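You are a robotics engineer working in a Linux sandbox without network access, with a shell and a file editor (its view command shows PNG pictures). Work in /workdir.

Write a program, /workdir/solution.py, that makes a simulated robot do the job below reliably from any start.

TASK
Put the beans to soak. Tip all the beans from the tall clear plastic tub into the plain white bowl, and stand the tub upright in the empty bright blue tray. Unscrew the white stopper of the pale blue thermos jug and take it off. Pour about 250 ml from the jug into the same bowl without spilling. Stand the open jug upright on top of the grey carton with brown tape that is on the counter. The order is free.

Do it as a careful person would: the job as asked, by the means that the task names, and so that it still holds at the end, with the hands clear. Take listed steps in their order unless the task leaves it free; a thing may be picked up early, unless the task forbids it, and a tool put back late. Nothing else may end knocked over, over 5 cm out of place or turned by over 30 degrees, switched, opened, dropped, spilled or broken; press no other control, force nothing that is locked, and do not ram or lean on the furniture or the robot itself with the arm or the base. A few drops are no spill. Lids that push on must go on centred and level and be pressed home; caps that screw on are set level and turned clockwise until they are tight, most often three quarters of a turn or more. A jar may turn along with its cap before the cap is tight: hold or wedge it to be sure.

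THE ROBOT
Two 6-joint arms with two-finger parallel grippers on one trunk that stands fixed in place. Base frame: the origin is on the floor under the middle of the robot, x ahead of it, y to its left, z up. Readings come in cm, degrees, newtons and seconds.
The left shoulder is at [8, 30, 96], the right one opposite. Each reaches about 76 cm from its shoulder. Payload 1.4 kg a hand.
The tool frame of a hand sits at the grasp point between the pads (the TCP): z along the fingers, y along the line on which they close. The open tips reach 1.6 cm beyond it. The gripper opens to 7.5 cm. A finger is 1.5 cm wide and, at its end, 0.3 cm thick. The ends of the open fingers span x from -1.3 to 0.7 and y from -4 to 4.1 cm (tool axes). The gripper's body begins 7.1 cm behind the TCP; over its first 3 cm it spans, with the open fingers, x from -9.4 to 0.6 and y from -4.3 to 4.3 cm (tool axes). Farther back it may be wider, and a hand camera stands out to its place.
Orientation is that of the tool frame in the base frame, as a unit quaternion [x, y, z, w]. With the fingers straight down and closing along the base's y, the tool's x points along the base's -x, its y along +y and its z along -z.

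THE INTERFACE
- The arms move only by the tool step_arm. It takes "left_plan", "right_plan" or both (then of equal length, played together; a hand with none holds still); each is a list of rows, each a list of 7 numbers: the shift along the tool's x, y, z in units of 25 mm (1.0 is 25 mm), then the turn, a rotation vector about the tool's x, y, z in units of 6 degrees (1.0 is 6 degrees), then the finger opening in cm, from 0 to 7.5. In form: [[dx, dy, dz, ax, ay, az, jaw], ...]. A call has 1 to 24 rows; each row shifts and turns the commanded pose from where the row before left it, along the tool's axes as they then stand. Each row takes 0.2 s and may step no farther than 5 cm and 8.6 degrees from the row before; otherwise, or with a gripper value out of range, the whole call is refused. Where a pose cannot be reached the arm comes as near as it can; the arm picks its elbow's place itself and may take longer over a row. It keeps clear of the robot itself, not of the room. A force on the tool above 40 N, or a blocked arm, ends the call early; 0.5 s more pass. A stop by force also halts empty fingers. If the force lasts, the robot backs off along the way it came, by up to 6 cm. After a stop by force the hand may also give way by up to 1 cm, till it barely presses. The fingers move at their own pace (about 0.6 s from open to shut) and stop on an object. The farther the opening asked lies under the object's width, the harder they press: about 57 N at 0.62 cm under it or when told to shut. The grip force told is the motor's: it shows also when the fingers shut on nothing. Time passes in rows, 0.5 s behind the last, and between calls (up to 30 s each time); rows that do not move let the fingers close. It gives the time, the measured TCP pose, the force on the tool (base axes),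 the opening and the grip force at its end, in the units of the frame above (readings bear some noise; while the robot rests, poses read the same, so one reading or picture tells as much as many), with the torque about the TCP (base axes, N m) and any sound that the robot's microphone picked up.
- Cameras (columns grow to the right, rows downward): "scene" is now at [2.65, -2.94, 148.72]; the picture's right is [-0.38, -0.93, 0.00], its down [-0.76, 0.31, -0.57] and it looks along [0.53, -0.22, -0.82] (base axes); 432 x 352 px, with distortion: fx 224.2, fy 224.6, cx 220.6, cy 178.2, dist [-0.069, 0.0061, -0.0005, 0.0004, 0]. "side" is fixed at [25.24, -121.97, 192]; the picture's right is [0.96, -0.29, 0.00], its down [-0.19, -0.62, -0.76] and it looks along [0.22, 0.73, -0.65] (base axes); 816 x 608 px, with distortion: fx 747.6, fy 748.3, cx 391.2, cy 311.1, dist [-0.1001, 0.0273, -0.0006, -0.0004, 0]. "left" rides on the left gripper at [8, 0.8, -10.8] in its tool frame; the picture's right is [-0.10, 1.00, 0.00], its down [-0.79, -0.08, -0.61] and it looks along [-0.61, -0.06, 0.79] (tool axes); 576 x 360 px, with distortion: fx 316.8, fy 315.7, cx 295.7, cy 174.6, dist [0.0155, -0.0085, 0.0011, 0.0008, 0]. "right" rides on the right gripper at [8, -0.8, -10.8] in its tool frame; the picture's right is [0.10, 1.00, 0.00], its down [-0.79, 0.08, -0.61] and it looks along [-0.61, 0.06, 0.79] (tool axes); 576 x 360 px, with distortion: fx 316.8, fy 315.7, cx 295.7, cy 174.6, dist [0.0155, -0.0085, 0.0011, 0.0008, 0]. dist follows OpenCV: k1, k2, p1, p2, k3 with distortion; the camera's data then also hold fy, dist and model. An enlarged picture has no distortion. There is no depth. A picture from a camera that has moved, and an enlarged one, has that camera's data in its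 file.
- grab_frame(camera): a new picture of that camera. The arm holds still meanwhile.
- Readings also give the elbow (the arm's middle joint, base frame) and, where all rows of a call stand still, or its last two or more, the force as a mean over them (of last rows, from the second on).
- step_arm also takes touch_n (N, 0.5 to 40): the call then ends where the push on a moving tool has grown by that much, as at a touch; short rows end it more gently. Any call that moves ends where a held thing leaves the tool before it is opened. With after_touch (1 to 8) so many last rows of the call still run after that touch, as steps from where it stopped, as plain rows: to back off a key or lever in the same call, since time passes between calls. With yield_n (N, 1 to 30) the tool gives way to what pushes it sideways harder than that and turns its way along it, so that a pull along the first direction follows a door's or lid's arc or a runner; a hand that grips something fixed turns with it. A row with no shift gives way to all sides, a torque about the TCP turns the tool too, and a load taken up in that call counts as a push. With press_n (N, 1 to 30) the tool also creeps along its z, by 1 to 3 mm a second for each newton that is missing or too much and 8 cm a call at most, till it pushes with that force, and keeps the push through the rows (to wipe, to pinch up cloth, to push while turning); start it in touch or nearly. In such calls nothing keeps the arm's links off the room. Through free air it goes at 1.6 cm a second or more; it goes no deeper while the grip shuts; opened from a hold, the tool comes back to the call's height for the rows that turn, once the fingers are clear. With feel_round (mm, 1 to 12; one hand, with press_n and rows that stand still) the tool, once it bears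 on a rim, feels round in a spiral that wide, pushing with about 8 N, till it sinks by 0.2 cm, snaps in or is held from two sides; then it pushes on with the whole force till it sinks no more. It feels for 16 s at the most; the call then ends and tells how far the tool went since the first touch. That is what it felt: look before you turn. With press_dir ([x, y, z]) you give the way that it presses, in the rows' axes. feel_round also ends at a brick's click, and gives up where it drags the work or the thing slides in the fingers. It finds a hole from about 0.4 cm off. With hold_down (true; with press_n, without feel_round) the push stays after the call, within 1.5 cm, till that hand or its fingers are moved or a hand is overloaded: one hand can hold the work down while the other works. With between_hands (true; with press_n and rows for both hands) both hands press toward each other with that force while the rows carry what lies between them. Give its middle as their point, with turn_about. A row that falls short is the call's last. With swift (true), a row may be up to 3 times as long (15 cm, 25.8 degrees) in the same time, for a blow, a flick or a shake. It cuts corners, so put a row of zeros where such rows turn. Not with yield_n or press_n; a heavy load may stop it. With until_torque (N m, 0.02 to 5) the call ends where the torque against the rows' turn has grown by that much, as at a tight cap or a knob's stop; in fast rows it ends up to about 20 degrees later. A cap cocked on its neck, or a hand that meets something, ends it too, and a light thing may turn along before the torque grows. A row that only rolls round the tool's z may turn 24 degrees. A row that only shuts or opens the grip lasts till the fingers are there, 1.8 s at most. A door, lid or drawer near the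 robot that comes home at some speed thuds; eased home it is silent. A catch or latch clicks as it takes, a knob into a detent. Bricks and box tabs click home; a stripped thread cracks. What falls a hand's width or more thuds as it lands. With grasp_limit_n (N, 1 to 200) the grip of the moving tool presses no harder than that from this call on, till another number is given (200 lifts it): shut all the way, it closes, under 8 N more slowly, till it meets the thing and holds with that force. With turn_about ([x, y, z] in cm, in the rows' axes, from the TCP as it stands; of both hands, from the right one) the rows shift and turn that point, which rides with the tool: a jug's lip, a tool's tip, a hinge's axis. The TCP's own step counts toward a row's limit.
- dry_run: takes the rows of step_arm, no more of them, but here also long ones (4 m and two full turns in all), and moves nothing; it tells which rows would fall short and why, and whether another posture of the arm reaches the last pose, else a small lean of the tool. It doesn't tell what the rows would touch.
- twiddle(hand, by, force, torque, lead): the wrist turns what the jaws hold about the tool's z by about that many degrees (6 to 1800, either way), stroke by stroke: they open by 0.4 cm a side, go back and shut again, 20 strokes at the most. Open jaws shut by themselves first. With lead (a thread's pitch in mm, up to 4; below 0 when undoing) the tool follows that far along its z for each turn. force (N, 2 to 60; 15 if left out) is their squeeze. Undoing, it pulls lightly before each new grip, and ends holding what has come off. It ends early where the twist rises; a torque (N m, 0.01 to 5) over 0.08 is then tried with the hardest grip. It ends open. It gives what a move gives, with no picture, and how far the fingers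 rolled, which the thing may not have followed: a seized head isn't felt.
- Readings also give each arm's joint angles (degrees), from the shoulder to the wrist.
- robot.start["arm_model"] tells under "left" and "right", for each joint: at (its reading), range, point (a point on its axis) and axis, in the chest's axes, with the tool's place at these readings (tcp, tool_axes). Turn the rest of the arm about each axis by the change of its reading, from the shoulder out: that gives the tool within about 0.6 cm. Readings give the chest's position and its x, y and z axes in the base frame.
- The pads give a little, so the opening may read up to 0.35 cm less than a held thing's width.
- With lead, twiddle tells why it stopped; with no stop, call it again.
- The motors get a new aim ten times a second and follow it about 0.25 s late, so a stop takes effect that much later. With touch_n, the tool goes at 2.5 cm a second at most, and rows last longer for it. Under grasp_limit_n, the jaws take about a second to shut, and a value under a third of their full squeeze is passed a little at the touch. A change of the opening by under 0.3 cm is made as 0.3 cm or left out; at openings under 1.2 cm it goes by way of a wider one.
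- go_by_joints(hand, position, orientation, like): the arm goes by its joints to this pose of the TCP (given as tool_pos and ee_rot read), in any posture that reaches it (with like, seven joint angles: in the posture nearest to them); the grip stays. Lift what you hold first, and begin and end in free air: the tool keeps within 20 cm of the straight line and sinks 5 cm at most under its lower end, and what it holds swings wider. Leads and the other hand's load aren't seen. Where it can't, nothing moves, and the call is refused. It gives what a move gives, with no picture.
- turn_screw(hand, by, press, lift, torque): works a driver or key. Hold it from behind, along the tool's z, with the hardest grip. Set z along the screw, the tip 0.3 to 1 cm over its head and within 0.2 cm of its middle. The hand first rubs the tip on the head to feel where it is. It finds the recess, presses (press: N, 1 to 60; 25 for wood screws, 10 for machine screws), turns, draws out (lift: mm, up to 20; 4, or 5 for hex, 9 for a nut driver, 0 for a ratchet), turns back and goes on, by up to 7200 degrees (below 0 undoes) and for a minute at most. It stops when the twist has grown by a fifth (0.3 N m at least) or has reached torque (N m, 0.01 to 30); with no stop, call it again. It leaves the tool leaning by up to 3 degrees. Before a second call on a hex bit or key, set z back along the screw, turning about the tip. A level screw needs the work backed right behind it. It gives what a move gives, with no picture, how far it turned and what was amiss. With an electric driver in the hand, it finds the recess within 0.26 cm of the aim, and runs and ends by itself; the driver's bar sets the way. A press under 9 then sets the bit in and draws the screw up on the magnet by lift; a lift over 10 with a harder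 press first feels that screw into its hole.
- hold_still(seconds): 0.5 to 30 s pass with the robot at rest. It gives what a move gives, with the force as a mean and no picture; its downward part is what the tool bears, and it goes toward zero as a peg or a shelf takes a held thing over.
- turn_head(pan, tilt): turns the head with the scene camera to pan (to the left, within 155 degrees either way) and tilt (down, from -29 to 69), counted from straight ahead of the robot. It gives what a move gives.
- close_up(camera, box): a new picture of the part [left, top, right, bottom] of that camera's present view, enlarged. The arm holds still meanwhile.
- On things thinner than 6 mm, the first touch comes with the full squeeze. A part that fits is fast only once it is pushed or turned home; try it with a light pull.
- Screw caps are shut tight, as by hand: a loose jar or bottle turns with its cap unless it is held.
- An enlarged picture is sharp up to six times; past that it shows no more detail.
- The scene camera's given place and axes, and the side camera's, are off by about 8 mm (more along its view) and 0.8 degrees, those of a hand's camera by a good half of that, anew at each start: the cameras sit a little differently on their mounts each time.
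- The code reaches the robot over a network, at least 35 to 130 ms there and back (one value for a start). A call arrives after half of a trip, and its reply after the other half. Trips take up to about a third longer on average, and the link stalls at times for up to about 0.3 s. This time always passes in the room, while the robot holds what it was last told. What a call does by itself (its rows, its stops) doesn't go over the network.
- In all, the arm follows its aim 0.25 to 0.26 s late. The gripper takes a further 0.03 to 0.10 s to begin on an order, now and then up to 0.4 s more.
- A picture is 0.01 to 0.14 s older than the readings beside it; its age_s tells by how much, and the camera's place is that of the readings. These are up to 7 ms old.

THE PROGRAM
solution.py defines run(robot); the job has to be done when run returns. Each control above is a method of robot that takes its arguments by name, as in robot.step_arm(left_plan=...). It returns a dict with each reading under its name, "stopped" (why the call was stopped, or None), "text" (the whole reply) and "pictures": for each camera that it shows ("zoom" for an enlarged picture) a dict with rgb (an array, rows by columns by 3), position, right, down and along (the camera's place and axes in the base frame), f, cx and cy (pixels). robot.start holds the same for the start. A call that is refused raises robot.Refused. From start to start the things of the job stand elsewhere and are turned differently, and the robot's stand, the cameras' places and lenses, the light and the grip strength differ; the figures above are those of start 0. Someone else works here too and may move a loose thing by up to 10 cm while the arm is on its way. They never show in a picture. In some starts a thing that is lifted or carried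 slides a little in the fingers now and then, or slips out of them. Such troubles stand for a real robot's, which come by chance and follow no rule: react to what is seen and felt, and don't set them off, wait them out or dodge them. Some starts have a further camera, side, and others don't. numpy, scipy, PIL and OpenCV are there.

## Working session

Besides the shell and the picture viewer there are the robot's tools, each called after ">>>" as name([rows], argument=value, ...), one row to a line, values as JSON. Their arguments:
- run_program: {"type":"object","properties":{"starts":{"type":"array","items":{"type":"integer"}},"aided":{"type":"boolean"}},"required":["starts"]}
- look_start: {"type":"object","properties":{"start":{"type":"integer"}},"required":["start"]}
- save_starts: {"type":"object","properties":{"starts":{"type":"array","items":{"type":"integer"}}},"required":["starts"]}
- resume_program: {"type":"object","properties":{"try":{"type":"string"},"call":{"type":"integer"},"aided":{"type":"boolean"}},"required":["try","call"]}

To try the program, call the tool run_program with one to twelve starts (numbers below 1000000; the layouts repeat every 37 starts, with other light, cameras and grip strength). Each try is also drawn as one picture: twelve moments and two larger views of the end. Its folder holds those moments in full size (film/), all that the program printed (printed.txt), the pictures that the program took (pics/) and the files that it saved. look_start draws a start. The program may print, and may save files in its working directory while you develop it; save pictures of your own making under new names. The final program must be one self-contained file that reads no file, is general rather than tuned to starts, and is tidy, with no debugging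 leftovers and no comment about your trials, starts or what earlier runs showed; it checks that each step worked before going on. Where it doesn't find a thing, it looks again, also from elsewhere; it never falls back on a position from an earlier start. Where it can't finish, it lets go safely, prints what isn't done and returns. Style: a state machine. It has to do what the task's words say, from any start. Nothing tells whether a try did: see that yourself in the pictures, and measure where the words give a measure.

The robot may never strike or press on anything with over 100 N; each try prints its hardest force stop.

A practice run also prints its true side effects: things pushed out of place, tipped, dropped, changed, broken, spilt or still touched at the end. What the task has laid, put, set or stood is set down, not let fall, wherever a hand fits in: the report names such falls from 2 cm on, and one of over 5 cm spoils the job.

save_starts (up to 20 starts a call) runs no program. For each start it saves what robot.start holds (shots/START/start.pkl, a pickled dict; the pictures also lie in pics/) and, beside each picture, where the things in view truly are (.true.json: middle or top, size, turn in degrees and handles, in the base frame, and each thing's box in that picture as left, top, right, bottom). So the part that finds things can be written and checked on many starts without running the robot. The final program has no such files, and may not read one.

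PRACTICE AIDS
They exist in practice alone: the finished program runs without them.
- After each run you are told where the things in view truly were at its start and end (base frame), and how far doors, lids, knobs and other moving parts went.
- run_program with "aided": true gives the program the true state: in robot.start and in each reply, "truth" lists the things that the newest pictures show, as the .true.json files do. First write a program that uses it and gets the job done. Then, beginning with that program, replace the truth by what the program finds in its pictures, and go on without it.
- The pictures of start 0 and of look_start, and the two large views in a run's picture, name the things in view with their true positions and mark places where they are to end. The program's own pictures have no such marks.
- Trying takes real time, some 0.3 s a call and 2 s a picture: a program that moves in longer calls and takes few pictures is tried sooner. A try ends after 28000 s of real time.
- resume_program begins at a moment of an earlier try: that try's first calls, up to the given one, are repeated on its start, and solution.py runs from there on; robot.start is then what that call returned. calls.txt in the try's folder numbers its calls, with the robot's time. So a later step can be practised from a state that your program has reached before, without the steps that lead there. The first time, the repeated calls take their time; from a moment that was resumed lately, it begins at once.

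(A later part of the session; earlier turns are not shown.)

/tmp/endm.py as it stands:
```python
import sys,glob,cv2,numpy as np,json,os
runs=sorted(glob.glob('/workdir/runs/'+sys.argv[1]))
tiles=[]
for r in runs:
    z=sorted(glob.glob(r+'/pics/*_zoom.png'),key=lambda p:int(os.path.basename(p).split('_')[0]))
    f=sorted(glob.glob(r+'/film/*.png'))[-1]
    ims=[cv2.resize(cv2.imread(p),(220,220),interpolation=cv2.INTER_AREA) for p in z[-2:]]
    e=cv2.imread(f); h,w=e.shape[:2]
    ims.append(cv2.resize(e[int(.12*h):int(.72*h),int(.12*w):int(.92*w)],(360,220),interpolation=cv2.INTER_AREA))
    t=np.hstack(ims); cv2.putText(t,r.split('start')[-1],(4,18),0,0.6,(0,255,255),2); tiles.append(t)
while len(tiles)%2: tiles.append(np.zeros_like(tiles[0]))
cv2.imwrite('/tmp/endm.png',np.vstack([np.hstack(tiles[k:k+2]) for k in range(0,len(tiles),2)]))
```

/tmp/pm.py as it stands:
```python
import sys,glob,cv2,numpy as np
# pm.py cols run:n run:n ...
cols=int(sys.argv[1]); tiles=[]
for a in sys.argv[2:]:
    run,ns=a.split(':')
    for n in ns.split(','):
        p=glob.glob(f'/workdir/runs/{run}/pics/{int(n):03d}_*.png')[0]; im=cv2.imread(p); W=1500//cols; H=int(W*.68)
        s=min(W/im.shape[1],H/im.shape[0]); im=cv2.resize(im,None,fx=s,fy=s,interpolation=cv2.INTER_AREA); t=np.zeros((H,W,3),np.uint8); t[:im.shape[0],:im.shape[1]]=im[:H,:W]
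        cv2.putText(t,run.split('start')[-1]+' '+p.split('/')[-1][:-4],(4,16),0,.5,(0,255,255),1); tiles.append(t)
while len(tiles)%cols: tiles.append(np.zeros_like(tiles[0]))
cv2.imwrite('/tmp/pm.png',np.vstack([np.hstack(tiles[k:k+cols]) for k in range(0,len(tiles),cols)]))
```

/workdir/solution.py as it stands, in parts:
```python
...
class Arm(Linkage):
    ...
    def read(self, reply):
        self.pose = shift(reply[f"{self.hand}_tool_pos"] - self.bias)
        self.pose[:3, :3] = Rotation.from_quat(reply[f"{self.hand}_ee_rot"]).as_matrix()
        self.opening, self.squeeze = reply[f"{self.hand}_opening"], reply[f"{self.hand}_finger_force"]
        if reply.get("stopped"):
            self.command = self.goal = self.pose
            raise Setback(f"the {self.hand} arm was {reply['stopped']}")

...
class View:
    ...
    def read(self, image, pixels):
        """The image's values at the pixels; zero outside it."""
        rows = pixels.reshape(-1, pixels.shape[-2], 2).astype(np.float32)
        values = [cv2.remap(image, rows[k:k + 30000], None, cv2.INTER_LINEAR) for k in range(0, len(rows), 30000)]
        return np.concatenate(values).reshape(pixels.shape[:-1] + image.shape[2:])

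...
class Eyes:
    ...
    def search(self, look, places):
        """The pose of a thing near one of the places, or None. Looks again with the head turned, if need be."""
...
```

>>> run_program(starts=[232,227,236,237,238,239,240,241,242,243,244,245])

```text
start 232: the program ran to its end; ended at 508 s after 436 calls; force stops 0; side effects: none; picture: runs/045_start232/film.png
truly, at the start (base frame, cm): bean tub middle [47.9, -40.9, 90.5], turned -109.0 degrees; noodle bowl middle [46.2, -13.1, 89.2], turned -170.0 degrees; blue tray top [79.0, -19.0, 85.3], turned 0.0 degrees; thermos jug middle [35.3, 20.4, 97.1], turned 119.0 degrees; spare straw carton middle [72.7, 13.5, 89.5], turned -177.0 degrees; stock drawer middle [50.6, 12.7, 70.4], slid to 0.0 (shut 0.0, open 33.0); thermos stopper middle [36.7, 17.8, 109.3], turned 119.0 degrees; tool drawer middle [50.6, -43.8, 70.4], slid to 0.0 (shut 0.0, open 33.0); kettle switch middle [61.6, -50.2, 88.8], turned to 0.0 degrees (shut 0.0, open 14.0); sponge middle [62.0, 63.0, 86.6]; bag drawer middle [50.7, 64.0, 70.5], slid to 0.0 (shut 0.0, open 33.0); kettle middle [71.5, -51.3, 96.4], turned -110.0 degrees; kettle base middle [72.6, -48.3, 86.1], turned -110.0 degrees; kettle lid middle [72.5, -48.7, 106.5], turned to -0.0 degrees (shut 0.0, open 82.0)
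truly, at the end (base frame, cm): bean tub middle [77.3, -25.1, 90.8], turned -74.0 degrees; noodle bowl middle [46.2, -13.1, 89.2], turned -170.0 degrees; blue tray top [79.0, -19.0, 85.3], turned 0.0 degrees; thermos jug middle [70.2, 16.1, 106.0], turned 133.0 degrees; spare straw carton middle [72.7, 13.5, 89.5], turned -177.0 degrees; thermos stopper middle [39.2, -58.0, 87.3], turned 119.0 degrees; large preserved egg middle [48.8, 80.4, 92.5], turned -95.0 degrees; wiping cloth middle [38.1, 91.6, 86.5], its own corners [[35.0, 88.1, 85.3], [29.4, 96.3, 86.4], [40.9, 103.8, 86.6], [39.4, 84.0, 87.4]], 48% lying open
truly, parts that move: stock drawer slides from 0 (shut) to 330 (open) mm: 0 at the start, 0 to 0 on the way, 0 at the end; tool drawer slides from 0 (shut) to 330 (open) mm: 0 at the start, 0 to 0 on the way, 0 at the end; kettle switch turns from 0 (shut) to 14 (open) degrees: 0 at the start, 0 to 0 on the way, 0 at the end; bag drawer slides from 0 (shut) to 330 (open) mm: 0 at the start, 0 to 0 on the way, 0 at the end; kettle lid turns from 0 (shut) to 82 (open) degrees: -0 at the start, -0 to -0 on the way, -0 at the end
The bowl holds 246 ml.

start 227: the program ran to its end; ended at 454 s after 395 calls; force stops 0; side effects: none; picture: runs/045_start227/film.png
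truly, at the start (base frame, cm): bean tub middle [37.6, -44.5, 90.5], turned 175.0 degrees; noodle bowl middle [50.4, -12.8, 89.2], turned -80.0 degrees; blue tray top [79.0, -19.0, 85.3], turned 0.0 degrees; thermos jug middle [45.0, 18.7, 97.1], turned 104.0 degrees; spare straw carton middle [67.8, 24.0, 89.5], turned -96.0 degrees; thermos stopper middle [45.7, 15.8, 109.3], turned 104.0 degrees; stock drawer middle [50.6, 12.7, 70.4], slid to 0.0 (shut 0.0, open 33.0); kettle switch middle [61.6, -50.2, 88.8], turned to 0.0 degrees (shut 0.0, open 14.0); tool drawer middle [50.6, -43.8, 70.4], slid to 0.0 (shut 0.0, open 33.0)
truly, at the end (base frame, cm): bean tub middle [77.1, -27.3, 90.8], turned -75.0 degrees; noodle bowl middle [50.4, -12.8, 89.2], turned -80.0 degrees; blue tray top [79.0, -19.0, 85.3], turned 0.0 degrees; thermos jug middle [66.2, 26.8, 106.1], turned 140.0 degrees; spare straw carton middle [67.8, 24.0, 89.5], turned -96.0 degrees; thermos stopper middle [45.4, -58.1, 87.3], turned -138.0 degrees; large preserved egg middle [48.8, 80.4, 92.5], turned -95.0 degrees; wiping cloth middle [38.1, 91.6, 86.5], its own corners [[35.0, 88.1, 85.3], [29.4, 96.3, 86.4], [40.9, 103.8, 86.6], [39.4, 84.0, 87.4]], 48% lying open
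truly, parts that move: stock drawer slides from 0 (shut) to 330 (open) mm: 0 at the start, 0 to 0 on the way, 0 at the end; kettle switch turns from 0 (shut) to 14 (open) degrees: 0 at the start, 0 to 0 on the way, 0 at the end; tool drawer slides from 0 (shut) to 330 (open) mm: 0 at the start, 0 to 0 on the way, 0 at the end; bag drawer slides from 0 (shut) to 330 (open) mm: 0 at the start, 0 to 0 on the way, 0 at the end; kettle lid turns from 0 (shut) to 82 (open) degrees: -0 at the start, -0 to -0 on the way, -0 at the end; spray bottle trigger turns from 0 (shut) to 20 (open) degrees: -0 at the start, -0 to -0 on the way, -0 at the end
The bowl holds 250 ml.

start 236: the program ran to its end; ended at 641 s after 555 calls; force stops 0; side effects: none; picture: runs/045_start236/film.png
truly, at the start (base frame, cm): bean tub middle [37.0, -28.8, 90.5], turned 117.0 degrees; noodle bowl middle [42.8, -7.5, 89.2], turned -153.0 degrees; blue tray top [79.4, -7.9, 85.3], turned -171.0 degrees; thermos jug middle [44.3, 18.2, 97.1], turned -135.0 degrees; spare straw carton middle [70.9, 38.1, 89.5], turned 57.0 degrees; tool drawer middle [50.6, -33.8, 70.4], slid to 0.0 (shut 0.0, open 33.0); kettle base middle [72.6, -38.3, 86.1], turned -110.0 degrees; kettle middle [71.5, -41.3, 96.4], turned -110.0 degrees; thermos stopper middle [46.4, 20.3, 109.3], turned -135.0 degrees; stock drawer middle [50.6, 22.7, 70.4], slid to 0.0 (shut 0.0, open 33.0); kettle lid middle [72.5, -38.7, 106.5], turned to -0.0 degrees (shut 0.0, open 82.0); blue tray middle [79.4, -7.9, 88.7], turned -171.0 degrees; kettle base cord middle [85.1, -50.7, 85.7]
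truly, at the end (base frame, cm): bean tub middle [74.4, -14.4, 90.8], turned 100.0 degrees; noodle bowl middle [42.8, -7.5, 89.2], turned -153.0 degrees; blue tray top [77.1, -9.3, 85.3], turned -176.0 degrees; thermos jug middle [68.9, 41.2, 106.1], turned 135.0 degrees; spare straw carton middle [70.9, 38.1, 89.5], turned 57.0 degrees; thermos stopper middle [43.7, -50.8, 87.3], turned -163.0 degrees
truly, parts that move: tool drawer slides from 0 (shut) to 330 (open) mm: 0 at the start, 0 to 0 on the way, 0 at the end; stock drawer slides from 0 (shut) to 330 (open) mm: 0 at the start, 0 to 0 on the way, 0 at the end; kettle lid turns from 0 (shut) to 82 (open) degrees: -0 at the start, -0 to -0 on the way, -0 at the end; kettle switch turns from 0 (shut) to 14 (open) degrees: 0 at the start, 0 to 0 on the way, 0 at the end; spray bottle trigger turns from 0 (shut) to 20 (open) degrees: -0 at the start, -0 to -0 on the way, -0 at the end
The bowl holds 241 ml.

start 237: the program ran to its end; ended at 593 s after 544 calls; force stops 0; side effects: none; picture: runs/045_start237/film.png
truly, at the start (base frame, cm): bean tub middle [51.6, -35.6, 90.5], turned 71.0 degrees; noodle bowl middle [48.4, -8.4, 89.2], turned -55.0 degrees; blue tray top [80.7, -8.5, 85.3], turned -91.0 degrees; thermos jug middle [45.1, 19.1, 97.1], turned -69.0 degrees; spare straw carton middle [69.1, 23.5, 89.5], turned -79.0 degrees; thermos stopper middle [44.1, 21.9, 109.3], turned -69.0 degrees; stock drawer middle [50.6, 22.7, 70.4], slid to 0.0 (shut 0.0, open 33.0); kettle switch middle [61.6, -40.2, 88.8], turned to 0.0 degrees (shut 0.0, open 14.0); tool drawer middle [50.6, -33.8, 70.4], slid to 0.0 (shut 0.0, open 33.0); kettle middle [71.5, -41.3, 96.4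], turned -110.0 degrees; sponge middle [62.0, 73.0, 86.6]; kettle base middle [72.6, -38.3, 86.1], turned -110.0 degrees; kettle lid middle [72.5, -38.7, 106.5], turned to -0.0 degrees (shut 0.0, open 82.0)
truly, at the end (base frame, cm): bean tub middle [72.9, -12.2, 90.8], turned 129.0 degrees; noodle bowl middle [48.4, -8.4, 89.2], turned -55.0 degrees; blue tray top [80.4, -8.6, 85.3], turned -91.0 degrees; thermos jug middle [63.7, 25.5, 106.1], turned 139.0 degrees; spare straw carton middle [69.1, 23.5, 89.5], turned -79.0 degrees; thermos stopper middle [36.6, -46.0, 87.3], turned 165.0 degrees
truly, parts that move: stock drawer slides from 0 (shut) to 330 (open) mm: 0 at the start, 0 to 0 on the way, 0 at the end; kettle switch turns from 0 (shut) to 14 (open) degrees: 0 at the start, 0 to 0 on the way, 0 at the end; tool drawer slides from 0 (shut) to 330 (open) mm: 0 at the start, 0 to 0 on the way, 0 at the end; kettle lid turns from 0 (shut) to 82 (open) degrees: -0 at the start, -0 to -0 on the way, -0 at the end
The bowl holds 241 ml.

start 238: the program ran to its end; ended at 552 s after 478 calls; force stops 0; side effects: none; picture: runs/045_start238/film.png
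truly, at the start (base frame, cm): bean tub middle [32.7, -37.1, 90.5], turned 61.0 degrees; noodle bowl middle [45.1, -15.2, 89.2], turned -67.0 degrees; blue tray top [84.5, -4.9, 85.3], turned 93.0 degrees; thermos jug middle [51.9, 17.6, 97.1], turned 5.0 degrees; spare straw carton middle [81.2, 22.4, 89.5], turned -4.0 degrees; tool drawer middle [50.6, -33.8, 70.4], slid to 0.0 (shut 0.0, open 33.0); kettle switch middle [61.6, -40.2, 88.8], turned to 0.0 degrees (shut 0.0, open 14.0); stock drawer middle [50.6, 22.7, 70.4], slid to 0.0 (shut 0.0, open 33.0); thermos stopper middle [48.9, 17.4, 109.3], turned 5.0 degrees; kettle middle [71.5, -41.3, 96.4], turned -110.0 degrees; kettle base middle [72.6, -38.3, 86.1], turned -110.0 degrees; kettle lid middle [72.5, -38.7, 106.5], turned to -0.0 degrees (shut 0.0, open 82.0)
truly, at the end (base frame, cm): bean tub middle [78.6, -9.5, 90.8], turned 150.0 degrees; noodle bowl middle [45.1, -15.2, 89.2], turned -67.0 degrees; blue tray top [84.2, -5.0, 85.3], turned 93.0 degrees; thermos jug middle [76.7, 25.5, 106.0], turned 121.0 degrees; spare straw carton middle [81.2, 22.4, 89.5], turned -4.0 degrees; thermos stopper middle [46.2, -50.2, 87.3], turned -144.0 degrees
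truly, parts that move: tool drawer slides from 0 (shut) to 330 (open) mm: 0 at the start, 0 to 0 on the way, 0 at the end; kettle switch turns from 0 (shut) to 14 (open) degrees: 0 at the start, 0 to 0 on the way, 0 at the end; stock drawer slides from 0 (shut) to 330 (open) mm: 0 at the start, 0 to 0 on the way, 0 at the end; kettle lid turns from 0 (shut) to 82 (open) degrees: -0 at the start, -0 to -0 on the way, -0 at the end
The bowl holds 246 ml.

start 239: the program ran to its end; ended at 586 s after 540 calls; force stops 0; side effects: none; picture: runs/045_start239/film.png
truly, at the start (base frame, cm): bean tub middle [45.0, -43.6, 90.5], turned 33.0 degrees; noodle bowl middle [51.3, -24.3, 89.2], turned 90.0 degrees; blue tray top [78.8, -17.4, 85.3], turned 95.0 degrees; thermos jug middle [53.3, 8.9, 97.1], turned -91.0 degrees; spare straw carton middle [78.6, 10.6, 89.5], turned -172.0 degrees; stock drawer middle [50.6, 12.7, 70.4], slid to 0.0 (shut 0.0, open 33.0); tool drawer middle [50.6, -43.8, 70.4], slid to 0.0 (shut 0.0, open 33.0); thermos stopper middle [53.4, 11.9, 109.3], turned -91.0 degrees; kettle switch middle [61.6, -50.2, 88.8], turned to 0.0 degrees (shut 0.0, open 14.0); sponge middle [62.0, 63.0, 86.6]; kettle middle [71.5, -51.3, 96.4], turned -110.0 degrees; kettle base middle [72.6, -48.3, 86.1], turned -110.0 degrees
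truly, at the end (base frame, cm): bean tub middle [74.4, -13.7, 90.8], turned 75.0 degrees; noodle bowl middle [51.3, -24.3, 89.2], turned 90.0 degrees; blue tray top [78.8, -17.4, 85.3], turned 95.0 degrees; thermos jug middle [72.8, 13.4, 106.0], turned 120.0 degrees; spare straw carton middle [78.6, 10.6, 89.5], turned -171.0 degrees; large preserved egg middle [48.8, 80.4, 92.5], turned -95.0 degrees; wiping cloth middle [38.1, 91.6, 86.5], its own corners [[35.0, 88.1, 85.3], [29.4, 96.3, 86.4], [40.9, 103.8, 86.6], [39.4, 84.0, 87.4]], 48% lying open
truly, parts that move: stock drawer slides from 0 (shut) to 330 (open) mm: 0 at the start, 0 to 0 on the way, 0 at the end; tool drawer slides from 0 (shut) to 330 (open) mm: 0 at the start, 0 to 0 on the way, 0 at the end; kettle switch turns from 0 (shut) to 14 (open) degrees: 0 at the start, 0 to 0 on the way, 0 at the end; kettle lid turns from 0 (shut) to 82 (open) degrees: -0 at the start, -0 to -0 on the way, -0 at the end
The bowl holds 236 ml.

start 240: the program ran to its end; ended at 561 s after 475 calls; force stops 0; side effects: none; picture: runs/045_start240/film.png
truly, at the start (base frame, cm): bean tub middle [41.4, -25.2, 90.5], turned 134.0 degrees; noodle bowl middle [42.3, -7.7, 89.2], turned 174.0 degrees; blue tray top [81.4, -7.8, 85.3], turned 177.0 degrees; thermos jug middle [36.4, 14.2, 97.1], turned 179.0 degrees; spare straw carton middle [67.3, 28.3, 89.5], turned -135.0 degrees; kettle switch middle [61.6, -40.2, 88.8], turned to 0.0 degrees (shut 0.0, open 14.0); tool drawer middle [50.6, -33.8, 70.4], slid to 0.0 (shut 0.0, open 33.0); stock drawer middle [50.6, 22.7, 70.4], slid to 0.0 (shut 0.0, open 33.0); kettle base middle [72.6, -38.3, 86.1], turned -110.0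 degrees; kettle middle [71.5, -41.3, 96.4], turned -110.0 degrees; thermos stopper middle [39.4, 14.2, 109.3], turned 179.0 degrees; kettle lid middle [72.5, -38.7, 106.5], turned to -0.0 degrees (shut 0.0, open 82.0); blue tray middle [81.4, -7.8, 88.7], turned 177.0 degrees
truly, at the end (base frame, cm): bean tub middle [78.5, -15.4, 90.8], turned 126.0 degrees; noodle bowl middle [42.3, -7.7, 89.2], turned 174.0 degrees; blue tray top [81.4, -7.8, 85.3], turned 177.0 degrees; thermos jug middle [64.9, 31.1, 106.0], turned 129.0 degrees; spare straw carton middle [67.3, 28.3, 89.5], turned -135.0 degrees; thermos stopper middle [36.2, -46.0, 87.3], turned 158.0 degrees
truly, parts that move: kettle switch turns from 0 (shut) to 14 (open) degrees: 0 at the start, 0 to 0 on the way, 0 at the end; tool drawer slides from 0 (shut) to 330 (open) mm: 0 at the start, 0 to 0 on the way, 0 at the end; stock drawer slides from 0 (shut) to 330 (open) mm: 0 at the start, 0 to 0 on the way, 0 at the end; kettle lid turns from 0 (shut) to 82 (open) degrees: -0 at the start, -0 to -0 on the way, -0 at the end
The bowl holds 265 ml.

start 241: the program ran to its end; ended at 530 s after 471 calls; force stops 0; side effects: none; picture: runs/045_start241/film.png
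truly, at the start (base frame, cm): bean tub middle [51.6, -38.4, 90.5], turned 35.0 degrees; noodle bowl middle [54.5, -10.6, 89.2], turned 5.0 degrees; blue tray top [86.2, -15.0, 85.3], turned -85.0 degrees; thermos jug middle [42.0, 19.9, 97.1], turned 124.0 degrees; spare straw carton middle [72.0, 20.8, 89.5], turned 80.0 degrees; thermos stopper middle [43.7, 17.4, 109.3], turned 124.0 degrees; stock drawer middle [50.6, 12.7, 70.4], slid to 0.0 (shut 0.0, open 33.0); tool drawer middle [50.6, -43.8, 70.4], slid to 0.0 (shut 0.0, open 33.0); kettle switch middle [61.6, -50.2, 88.8], turned to 0.0 degrees (shut 0.0, open 14.0); sponge middle [62.0, 63.0, 86.6]; bag drawer middle [50.7, 64.0, 70.5], slid to 0.0 (shut 0.0, open 33.0); kettle middle [71.5, -51.3, 96.4], turned -110.0 degrees; kettle base middle [72.6, -48.3, 86.1], turned -110.0 degrees; kettle lid middle [72.5, -48.7, 106.5], turned to -0.0 degrees (shut 0.0, open 82.0)
truly, at the end (base frame, cm): bean tub middle [79.3, -20.0, 90.8], turned 113.0 degrees; noodle bowl middle [54.5, -10.6, 89.2], turned 5.0 degrees; blue tray top [85.8, -15.1, 85.3], turned -85.0 degrees; thermos jug middle [71.0, 23.5, 106.0], turned 133.0 degrees; spare straw carton middle [72.0, 20.8, 89.5], turned 80.0 degrees; thermos stopper middle [39.5, -58.3, 87.3], turned 80.0 degrees; large preserved egg middle [48.8, 80.4, 92.5], turned -95.0 degrees; wiping cloth middle [38.1, 91.6, 86.5], its own corners [[35.0, 88.1, 85.3], [29.4, 96.3, 86.4], [40.9, 103.8, 86.6], [39.4, 84.0, 87.4]], 48% lying open; large preserved egg middle [49.3, 85.8, 92.5], turned 85.0 degrees
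truly, parts that move: stock drawer slides from 0 (shut) to 330 (open) mm: 0 at the start, 0 to 0 on the way, 0 at the end; tool drawer slides from 0 (shut) to 330 (open) mm: 0 at the start, 0 to 0 on the way, 0 at the end; kettle switch turns from 0 (shut) to 14 (open) degrees: 0 at the start, 0 to 0 on the way, 0 at the end; bag drawer slides from 0 (shut) to 330 (open) mm: 0 at the start, 0 to 0 on the way, 0 at the end; kettle lid turns from 0 (shut) to 82 (open) degrees: -0 at the start, -0 to -0 on the way, -0 at the end; spray bottle trigger turns from 0 (shut) to 20 (open) degrees: -0 at the start, -0 to -0 on the way, -0 at the end
The bowl holds 241 ml.

start 242: the program ran to its end; ended at 544 s after 462 calls; force stops 0; side effects: none; picture: runs/045_start242/film.png
truly, at the start (base frame, cm): bean tub middle [42.1, -17.3, 90.5], turned 89.0 degrees; noodle bowl middle [45.5, 1.6, 89.2], turned -149.0 degrees; blue tray top [79.3, 5.2, 85.3], turned -7.0 degrees; thermos jug middle [38.4, 25.6, 97.1], turned 2.0 degrees; spare straw carton middle [74.3, 32.5, 89.5], turned 176.0 degrees; kettle switch middle [61.6, -30.2, 88.8], turned to 0.0 degrees (shut 0.0, open 14.0); tool drawer middle [50.6, -23.8, 70.4], slid to 0.0 (shut 0.0, open 33.0); stock drawer middle [50.6, 32.7, 70.4], slid to 0.0 (shut 0.0, open 33.0); thermos stopper middle [35.4, 25.5, 109.3], turned 2.0 degrees; kettle middle [71.5, -31.3, 96.4], turned -110.0 degrees; kettle base middle [72.6, -28.3, 86.1], turned -110.0 degrees; kettle lid middle [72.5, -28.7, 106.5], turned to -0.0 degrees (shut 0.0, open 82.0)
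truly, at the end (base frame, cm): bean tub middle [77.9, 11.6, 90.8], turned 89.0 degrees; noodle bowl middle [45.5, 1.6, 89.2], turned -149.0 degrees; blue tray top [79.3, 5.2, 85.3], turned -7.0 degrees; thermos jug middle [73.9, 34.7, 106.0], turned 137.0 degrees; spare straw carton middle [74.3, 32.5, 89.5], turned 176.0 degrees
truly, parts that move: kettle switch turns from 0 (shut) to 14 (open) degrees: 0 at the start, 0 to 0 on the way, 0 at the end; tool drawer slides from 0 (shut) to 330 (open) mm: 0 at the start, 0 to 0 on the way, 0 at the end; stock drawer slides from 0 (shut) to 330 (open) mm: 0 at the start, 0 to 0 on the way, 0 at the end; kettle lid turns from 0 (shut) to 82 (open) degrees: -0 at the start, -0 to -0 on the way, -0 at the end
The bowl holds 250 ml.

start 243: the program ran to its end; ended at 633 s after 575 calls; force stops 0; side effects: none; picture: runs/045_start243/film.png
truly, at the start (base frame, cm): bean tub middle [48.6, -14.5, 90.5], turned -82.0 degrees; noodle bowl middle [49.5, 12.1, 89.2], turned 180.0 degrees; blue tray top [84.1, 17.5, 85.3], turned -174.0 degrees; thermos jug middle [45.5, 47.9, 97.1], turned -65.0 degrees; spare straw carton middle [70.1, 53.8, 89.5], turned 105.0 degrees; kettle switch middle [61.6, -20.2, 88.8], turned to 0.0 degrees (shut 0.0, open 14.0); stock drawer middle [50.6, 42.7, 70.4], slid to 0.0 (shut 0.0, open 33.0); tool drawer middle [50.6, -13.8, 70.4], slid to 0.0 (shut 0.0, open 33.0); thermos stopper middle [44.3, 50.6, 109.3], turned -65.0 degrees; kettle middle [71.5, -21.3, 96.4], turned -110.0 degrees; kettle base middle [72.6, -18.3, 86.1], turned -110.0 degrees; kettle lid middle [72.5, -18.7, 106.5], turned to -0.0 degrees (shut 0.0, open 82.0)
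truly, at the end (base frame, cm): bean tub middle [80.3, 23.3, 90.8], turned -33.0 degrees; noodle bowl middle [49.5, 12.1, 89.2], turned 180.0 degrees; blue tray top [84.1, 17.5, 85.3], turned -174.0 degrees; thermos jug middle [65.7, 54.3, 106.1], turned 162.0 degrees; spare straw carton middle [70.1, 53.8, 89.5], turned 105.0 degrees; thermos stopper middle [37.0, -37.4, 87.3], turned 135.0 degrees
truly, parts that move: kettle switch turns from 0 (shut) to 14 (open) degrees: 0 at the start, 0 to 0 on the way, 0 at the end; stock drawer slides from 0 (shut) to 330 (open) mm: 0 at the start, 0 to 0 on the way, 0 at the end; tool drawer slides from 0 (shut) to 330 (open) mm: 0 at the start, 0 to 0 on the way, 0 at the end; kettle lid turns from 0 (shut) to 82 (open) degrees: -0 at the start, -0 to -0 on the way, -0 at the end
The bowl holds 250 ml.

start 244: the program ran to its end; ended at 508 s after 457 calls; force stops 0; side effects: none; picture: runs/045_start244/film.png
truly, at the start (base frame, cm): bean tub middle [42.2, -44.6, 90.5], turned 80.0 degrees; noodle bowl middle [41.3, -20.4, 89.2], turned 27.0 degrees; blue tray top [79.8, -14.1, 85.3], turned -84.0 degrees; thermos jug middle [44.2, 16.4, 97.1], turned 138.0 degrees; spare straw carton middle [68.1, 19.7, 89.5], turned -79.0 degrees; thermos stopper middle [46.4, 14.4, 109.3], turned 138.0 degrees; kettle switch middle [61.6, -50.2, 88.8], turned to 0.0 degrees (shut 0.0, open 14.0); stock drawer middle [50.6, 12.7, 70.4], slid to 0.0 (shut 0.0, open 33.0); tool drawer middle [50.6, -43.8, 70.4], slid to 0.0 (shut 0.0, open 33.0)
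truly, at the end (base frame, cm): bean tub middle [72.5, -20.5, 90.8], turned 95.0 degrees; noodle bowl middle [41.3, -20.4, 89.2], turned 27.0 degrees; blue tray top [79.8, -14.2, 85.3], turned -84.0 degrees; thermos jug middle [66.1, 22.1, 106.1], turned 137.0 degrees; spare straw carton middle [68.1, 19.7, 89.5], turned -79.0 degrees; thermos stopper middle [45.2, -63.2, 87.3], turned -168.0 degrees; large preserved egg middle [48.8, 80.4, 92.5], turned -95.0 degrees
truly, parts that move: kettle switch turns from 0 (shut) to 14 (open) degrees: 0 at the start, 0 to 0 on the way, 0 at the end; stock drawer slides from 0 (shut) to 330 (open) mm: 0 at the start, 0 to 0 on the way, 0 at the end; tool drawer slides from 0 (shut) to 330 (open) mm: 0 at the start, 0 to 0 on the way, 0 at the end; bag drawer slides from 0 (shut) to 330 (open) mm: 0 at the start, 0 to 0 on the way, 0 at the end; kettle lid turns from 0 (shut) to 82 (open) degrees: -0 at the start, -0 to -0 on the way, -0 at the end
The bowl holds 241 ml.

start 245: the program ran to its end; ended at 534 s after 474 calls; force stops 0; side effects: none; picture: runs/045_start245/film.png
truly, at the start (base frame, cm): bean tub middle [35.4, -20.2, 90.5], turned -104.0 degrees; noodle bowl middle [52.8, -15.3, 89.2], turned -3.0 degrees; blue tray top [79.4, -7.0, 85.3], turned -170.0 degrees; thermos jug middle [40.6, 29.1, 97.1], turned 151.0 degrees; spare straw carton middle [70.8, 27.7, 89.5], turned -81.0 degrees; tool drawer middle [50.6, -33.8, 70.4], slid to 0.0 (shut 0.0, open 33.0); kettle switch middle [61.6, -40.2, 88.8], turned to 0.0 degrees (shut 0.0, open 14.0); thermos stopper middle [43.2, 27.6, 109.3], turned 151.0 degrees; stock drawer middle [50.6, 22.7, 70.4], slid to 0.0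 (shut 0.0, open 33.0); kettle middle [71.5, -41.3, 96.4], turned -110.0 degrees; kettle base middle [72.6, -38.3, 86.1], turned -110.0 degrees; kettle lid middle [72.5, -38.7, 106.5], turned to -0.0 degrees (shut 0.0, open 82.0); sponge middle [62.0, 73.0, 86.6]
truly, at the end (base frame, cm): bean tub middle [74.0, -1.8, 90.8], turned -57.0 degrees; noodle bowl middle [52.8, -15.3, 89.2], turned -3.0 degrees; blue tray top [79.2, -7.0, 85.3], turned -169.0 degrees; thermos jug middle [69.4, 29.5, 106.0], turned 146.0 degrees; spare straw carton middle [70.8, 27.7, 89.5], turned -81.0 degrees; thermos stopper middle [37.3, -46.0, 87.3], turned 170.0 degrees
truly, parts that move: tool drawer slides from 0 (shut) to 330 (open) mm: 0 at the start, 0 to 0 on the way, 0 at the end; kettle switch turns from 0 (shut) to 14 (open) degrees: 0 at the start, 0 to 0 on the way, 0 at the end; stock drawer slides from 0 (shut) to 330 (open) mm: 0 at the start, 0 to 0 on the way, 0 at the end; kettle lid turns from 0 (shut) to 82 (open) degrees: -0 at the start, -0 to -0 on the way, -0 at the end
The bowl holds 241 ml.
```

```bash
cd /workdir; python /tmp/endm.py '045_*'; echo ok
```

```text
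ok
```

View /tmp/endm.png

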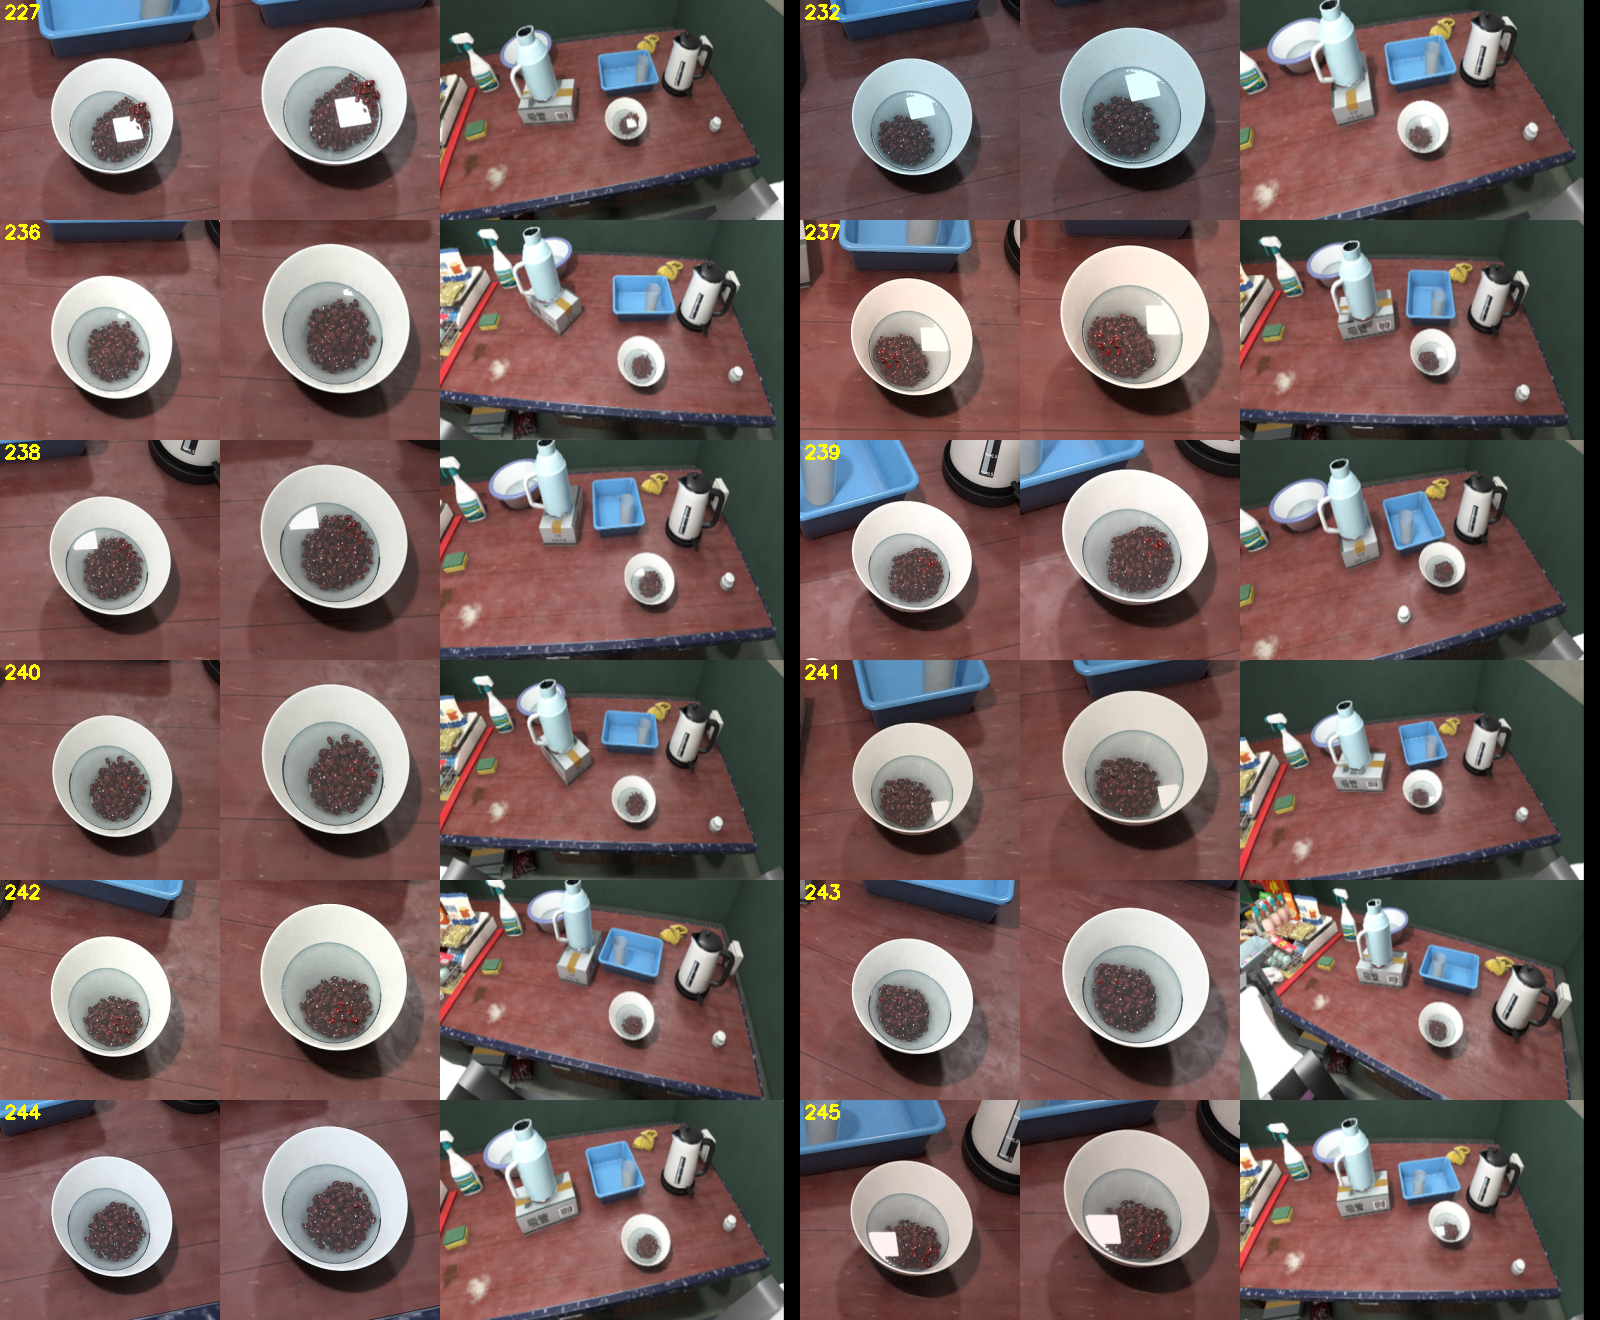

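View /workdir/runs/045_start236/film.png

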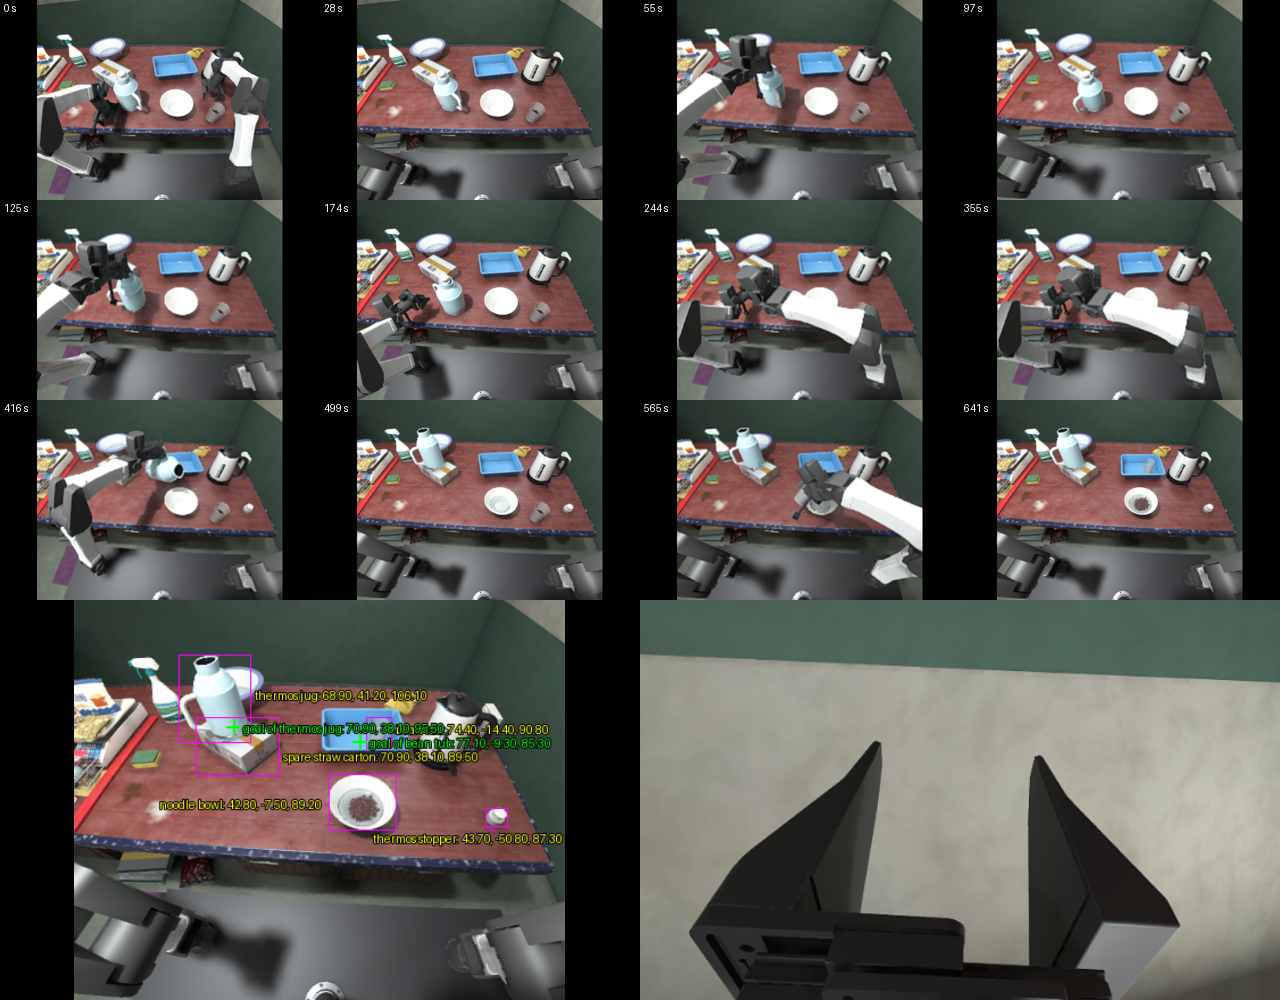

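```bash
cd /workdir; ls runs/045_start236/pics | grep png | tail -32 | tr '\n' ' '; echo; tail -62 runs/045_start236/calls.txt | tr '\n' ';'; echo; grep -n "def tray_options" -A42 src/50_plans.py; grep -n "def down_the_tub" -A14 src/*.py
```

```text
520_zoom.png 521_zoom.png 522_zoom.png 523_zoom.png 524_scene.png 525_zoom.png 526_zoom.png 528_zoom.png 529_right.png 532_right.png 535_right.png 537_right.png 545_right.png 548_right.png 551_zoom.png 552_scene.png 553_zoom.png 554_zoom.png 555_zoom.png 566_right.png 567_zoom.png 568_zoom.png 569_right.png 572_right.png 573_zoom.png 574_scene.png 575_zoom.png 576_zoom.png 577_zoom.png 595_zoom.png 596_zoom.png 597_zoom.png 
494 536.2 s go_by_joints;495 536.3 s grab_frame;496 539.0 s go_by_joints;497 539.1 s grab_frame;498 542.2 s step_arm;499 543.0 s go_by_joints;500 543.9 s go_by_joints;501 544.7 s go_by_joints;502 545.6 s go_by_joints;503 546.4 s go_by_joints;504 547.3 s go_by_joints;505 547.4 s grab_frame;506 556.8 s step_arm;507 558.2 s step_arm;508 558.3 s grab_frame;509 564.8 s step_arm;510 564.9 s close_up;511 565.3 s grab_frame;512 565.4 s close_up;513 565.8 s close_up;514 566.2 s close_up;515 567.4 s go_by_joints;516 572.8 s step_arm;517 578.2 s step_arm;518 581.2 s step_arm;519 586.1 s step_arm;520 587.1 s step_arm;521 591.7 s step_arm;522 597.2 s step_arm;523 598.1 s step_arm;524 598.2 s grab_frame;525 600.3 s close_up;526 600.7 s close_up;527 601.3 s grab_frame;528 608.6 s step_arm;529 610.2 s step_arm;530 610.3 s grab_frame;531 612.2 s close_up;532 612.9 s grab_frame;533 613.1 s close_up;534 613.7 s close_up;535 614.3 s close_up;536 616.5 s step_arm;537 617.5 s step_arm;538 618.3 s go_by_joints;539 620.0 s step_arm;540 620.8 s go_by_joints;541 621.6 s go_by_joints;542 622.5 s go_by_joints;543 623.9 s step_arm;544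 624.8 s step_arm;545 626.2 s step_arm;546 628.2 s step_arm;547 629.4 s step_arm;548 630.2 s step_arm;549 632.5 s step_arm;550 633.9 s step_arm;551 639.4 s step_arm;552 640.3 s go_by_joints;553 640.4 s close_up;554 640.7 s close_up;555 641.1 s close_up;
232:def tray_options(arm, load, tray, solids):
233-    """Paths from over the rim down to the tray's floor, with costs that count the way out.
234-
235-    Two things add reach: leaning the tub back, as long as the camera stays off the counter, and letting its foot
236-    slide down the tray's sloping wall.
237-    """
238-    u, v, swing, lean = grid(np.linspace(-7.2, 7.2, 13), np.linspace(-9.6, 9.6, 17), [-15.0, 0.0, 15.0],
239-                             [0.0, 3.0, 6.0, 9.0, 12.0])
240-    half = np.divide(TRAY_FLOOR[:2], 2) - TUB_PROFILE[0][0]
241-    wall = np.minimum(half[0] - abs(u), half[1] - abs(v))
242-    at = carried(tray.pose, vector(u, v, TRAY_FLOOR[2]))
243-    ways = bearing(at - arm.root) + swing
244-    leans = lean[:, None] + np.array([16.0, 6.0, 0.0])
245-    feet = at[:, None] + scaled(np.array([9.5, 4.0, 0.0]) + leans / 18.0, Z)
246-    feet += scaled(scaled(np.maximum(0.5 - wall, 0.0), np.array([1.0, 0.5, 0.0])), heading(ways[:, None]))
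247-    paths = load.tool_at(shift(feet) @ spin(Z, ways[:, None]) @ spin(Y, -leans))
248-    raised = np.maximum(COUNTER + 0.6 - carried(paths, hand_points(WIDE_JAW))[..., 2].min(-1), 0.0)
249-    paths[..., 2, 3] += raised
250-    whole = np.concatenate([paths, stations(down_the_tub(paths[:, -1]), *BY_SIDES.way_out)], 1)
251-    costs = arm.cost(whole, solids_of("tray", tray), WIDE_JAW, margin=2.0, least=-0.3)
252-    fit = np.isfinite(costs)
253-    costs[fit] += 8.0 * shortfall(arm.clearance(whole[fit], solids, WIDE_JAW).min(-1), 5.5)
254-    return paths, costs + 2.0 * shortfall(wall, 3.5) + (lean / 8.0) ** 2 + (raised[:, -1] / 0.6) ** 2
255-
256-
257-def plan_tub_grasp(arms, tub, uses, solids):
258-    """The arm and the grasp that are best for taking the tub and for all its uses (option functions)."""
259-    options, totals = [], []
260-    for arm in arms:
261-        for pitch in (23.0, 27.0, 32.0):
262-            grasps = tub_grasp(tub.at, bearing(tub.at - arm.root) + np.arange(-90.0, 91.0, 7.5), pitch)
263-            paths = stations(grasps, (4.5, 0.0), STAND_OFF, (0.0, 6.0))
264-            costs = arm.cost(paths, solids, WIDE_JAW, margin=4.0, least=1.0)
265-            load = tub_load(shift(tub.at), tub_grasp(tub.at, 0.0, pitch))
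266-            total = costs.min() + (32.0 - pitch) / 15.0
267-            for use in uses:
268-                total += use(arm, load)[1].min() if np.isfinite(total) else 0.0
269-            options.append((arm, grasps[np.argmin(costs)]))
270-            totals.append(total)
271-    return options[cheapest(totals, "found no grasp on the tub")]
272-
273-
src/50_plans.py:199:def down_the_tub(tool):
src/50_plans.py-200-    """The hand moved down a standing tub to where it is narrower than the open fingers."""
src/50_plans.py-201-    spare = np.maximum(carried(tool, hand_points(WIDE_JAW))[..., 2].min(-1) - COUNTER - 0.8, 0.0)
src/50_plans.py-202-    return shift(scaled(-np.clip(origin(tool)[..., 2] - COUNTER - 7.0, 0.0, spare), Z)) @ tool
src/50_plans.py-203-
src/50_plans.py-204-
src/50_plans.py-205-def tipping_options(arm, load, bowl, solids):
src/50_plans.py-206-    """Paths that tip the tub over the bowl, with their costs. It may roll on the way, or stop short at a pinch."""
src/50_plans.py-207-    swing, roll, twirl, short = grid(np.arange(-130.0, 131.0, 10.0), np.arange(-105.0, 106.0, 15.0),
src/50_plans.py-208-                                     [-40.0, 0.0, 40.0], [0.0, 10.0, 18.0])
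src/50_plans.py-209-    yaws = bearing(bowl.at - arm.root) + swing - roll
src/50_plans.py-210-    spots = bowl.at + (BOWL_HEIGHT + 1.5) * Z - 1.5 * heading(yaws)
src/50_plans.py-211-    tilts = TUB_TILTS - scaled(short, np.linspace(0.0, 1.0, len(TUB_TILTS)))
src/50_plans.py-212-    rolls = roll[:, None] + scaled(twirl, np.linspace(-0.5, 0.5, len(TUB_TILTS)))
src/50_plans.py-213-    margins = np.interp(TUB_TILTS, (55.0, 95.0), (5.0, 2.7))
```

```bash
cd /workdir; python /tmp/pm.py 4 045_start236:568,569,572,573,574,575,595,552; echo ok
```

```text
ok
```

View /tmp/pm.png

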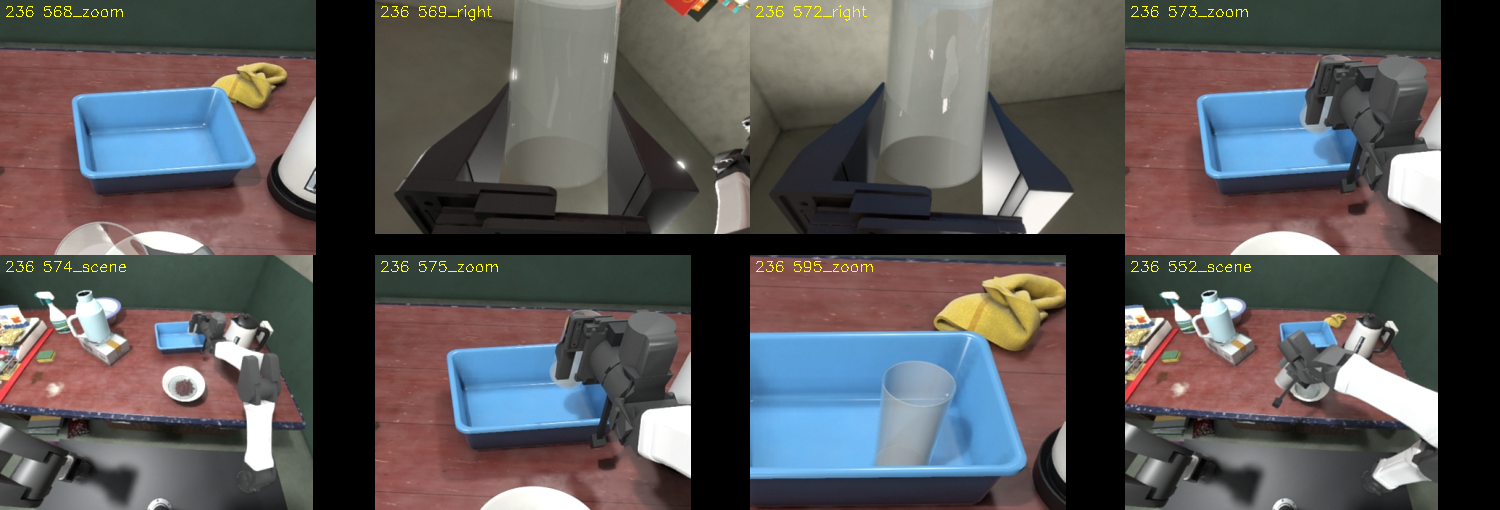

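```bash
cd /workdir; python - <<'E'
import ast,re,collections
s=open('solution.py').read(); t=ast.parse(s)
words=collections.Counter(re.findall(r'[A-Za-z_]\w*',s))
names=[]
for n in ast.walk(t):
    if isinstance(n,(ast.FunctionDef,ast.ClassDef)): names.append(n.name)
for n in t.body:
    if isinstance(n,ast.Assign):
        names+=[x.id for g in n.targets for x in ast.walk(g) if isinstance(x,ast.Name)]
    if isinstance(n,(ast.Import,ast.ImportFrom)): names+=[a.asname or a.name for a in n.names]
print('unused',[n for n in names if words[n]<2])
print([l.strip()[:110] for l in s.splitlines() if re.search(r'truth|open\(|pickle|debug|trial run|layout|start \d|TODO|imwrite|sleep',l)])
E
head -32 solution.py; grep -n "print(" solution.py | cut -c1-120
```

```text
unused ['HANDLE_LOW', 'HANDLE_HIGH']
['def is_open(self, jug):', 'self.done["stopper"] = self.done["stopper"] or self.eyes.is_open(jug)', 'self.done["stopper"] = self.eyes.is_open(self.things["jug"])']
"""Put the beans to soak.

One hand turns the thermos jug by its stopper, if need be, and then holds it by its handle while the
other unscrews the stopper and sets it down. The jug is tilted until the head camera sees 250 ml in
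the bowl, and is stood on the carton. Then the beans are tipped in and the tub is stood in the tray.

Lengths are in cm, angles in degrees, forces in newtons. Poses are 4 x 4 matrices in the base frame;
most functions take stacks of them, so that many ways to move are weighed at once.
"""
import math
from collections import Counter
from dataclasses import dataclass, replace

import cv2
import numpy as np
from scipy.spatial.transform import Rotation

COUNTER = 85.0
COUNTER_EDGE = 28.0

# Round things as (radius, height) profiles over their foot.
JUG_PROFILE = [(6.5, 0.0), (6.5, 17.0), (3.2, 21.7), (3.2, 24.2)]
JUG_LIP = (4.0, 0.0, 24.2)
HANDLE_REACH, HANDLE_RADIUS, HANDLE_LOW, HANDLE_HIGH = 11.65, 0.85, 6.5, 16.2
KNOB_RADIUS, KNOB_TOP = 1.8, 26.6
STOPPER_RADIUS, STOPPER_HEIGHT = 2.45, 4.6
TUB_PROFILE = [(3.1, 0.0), (3.8, 11.0)]
BOWL_RADIUS, BOWL_HEIGHT = 9.5, 8.5
BOWL_INSIDE = [(3.1, 1.0), (4.3, 2.25), (6.25, 4.6), (7.6, 6.35), (9.15, 8.5)]
CARTON_SIZE, TAPE_WIDTH = (26.0, 16.0, 9.0), 4.8
TRAY_SIZE, TRAY_FLOOR = (24.3, 31.4, 7.5), (17.9, 25.0, 0.3)

1478:                print(f"{state.__name__}: {setback}")
1484:                print("Not done:", complaint)
1865:        print(f"The bowl holds {water:.0f} ml.")
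```

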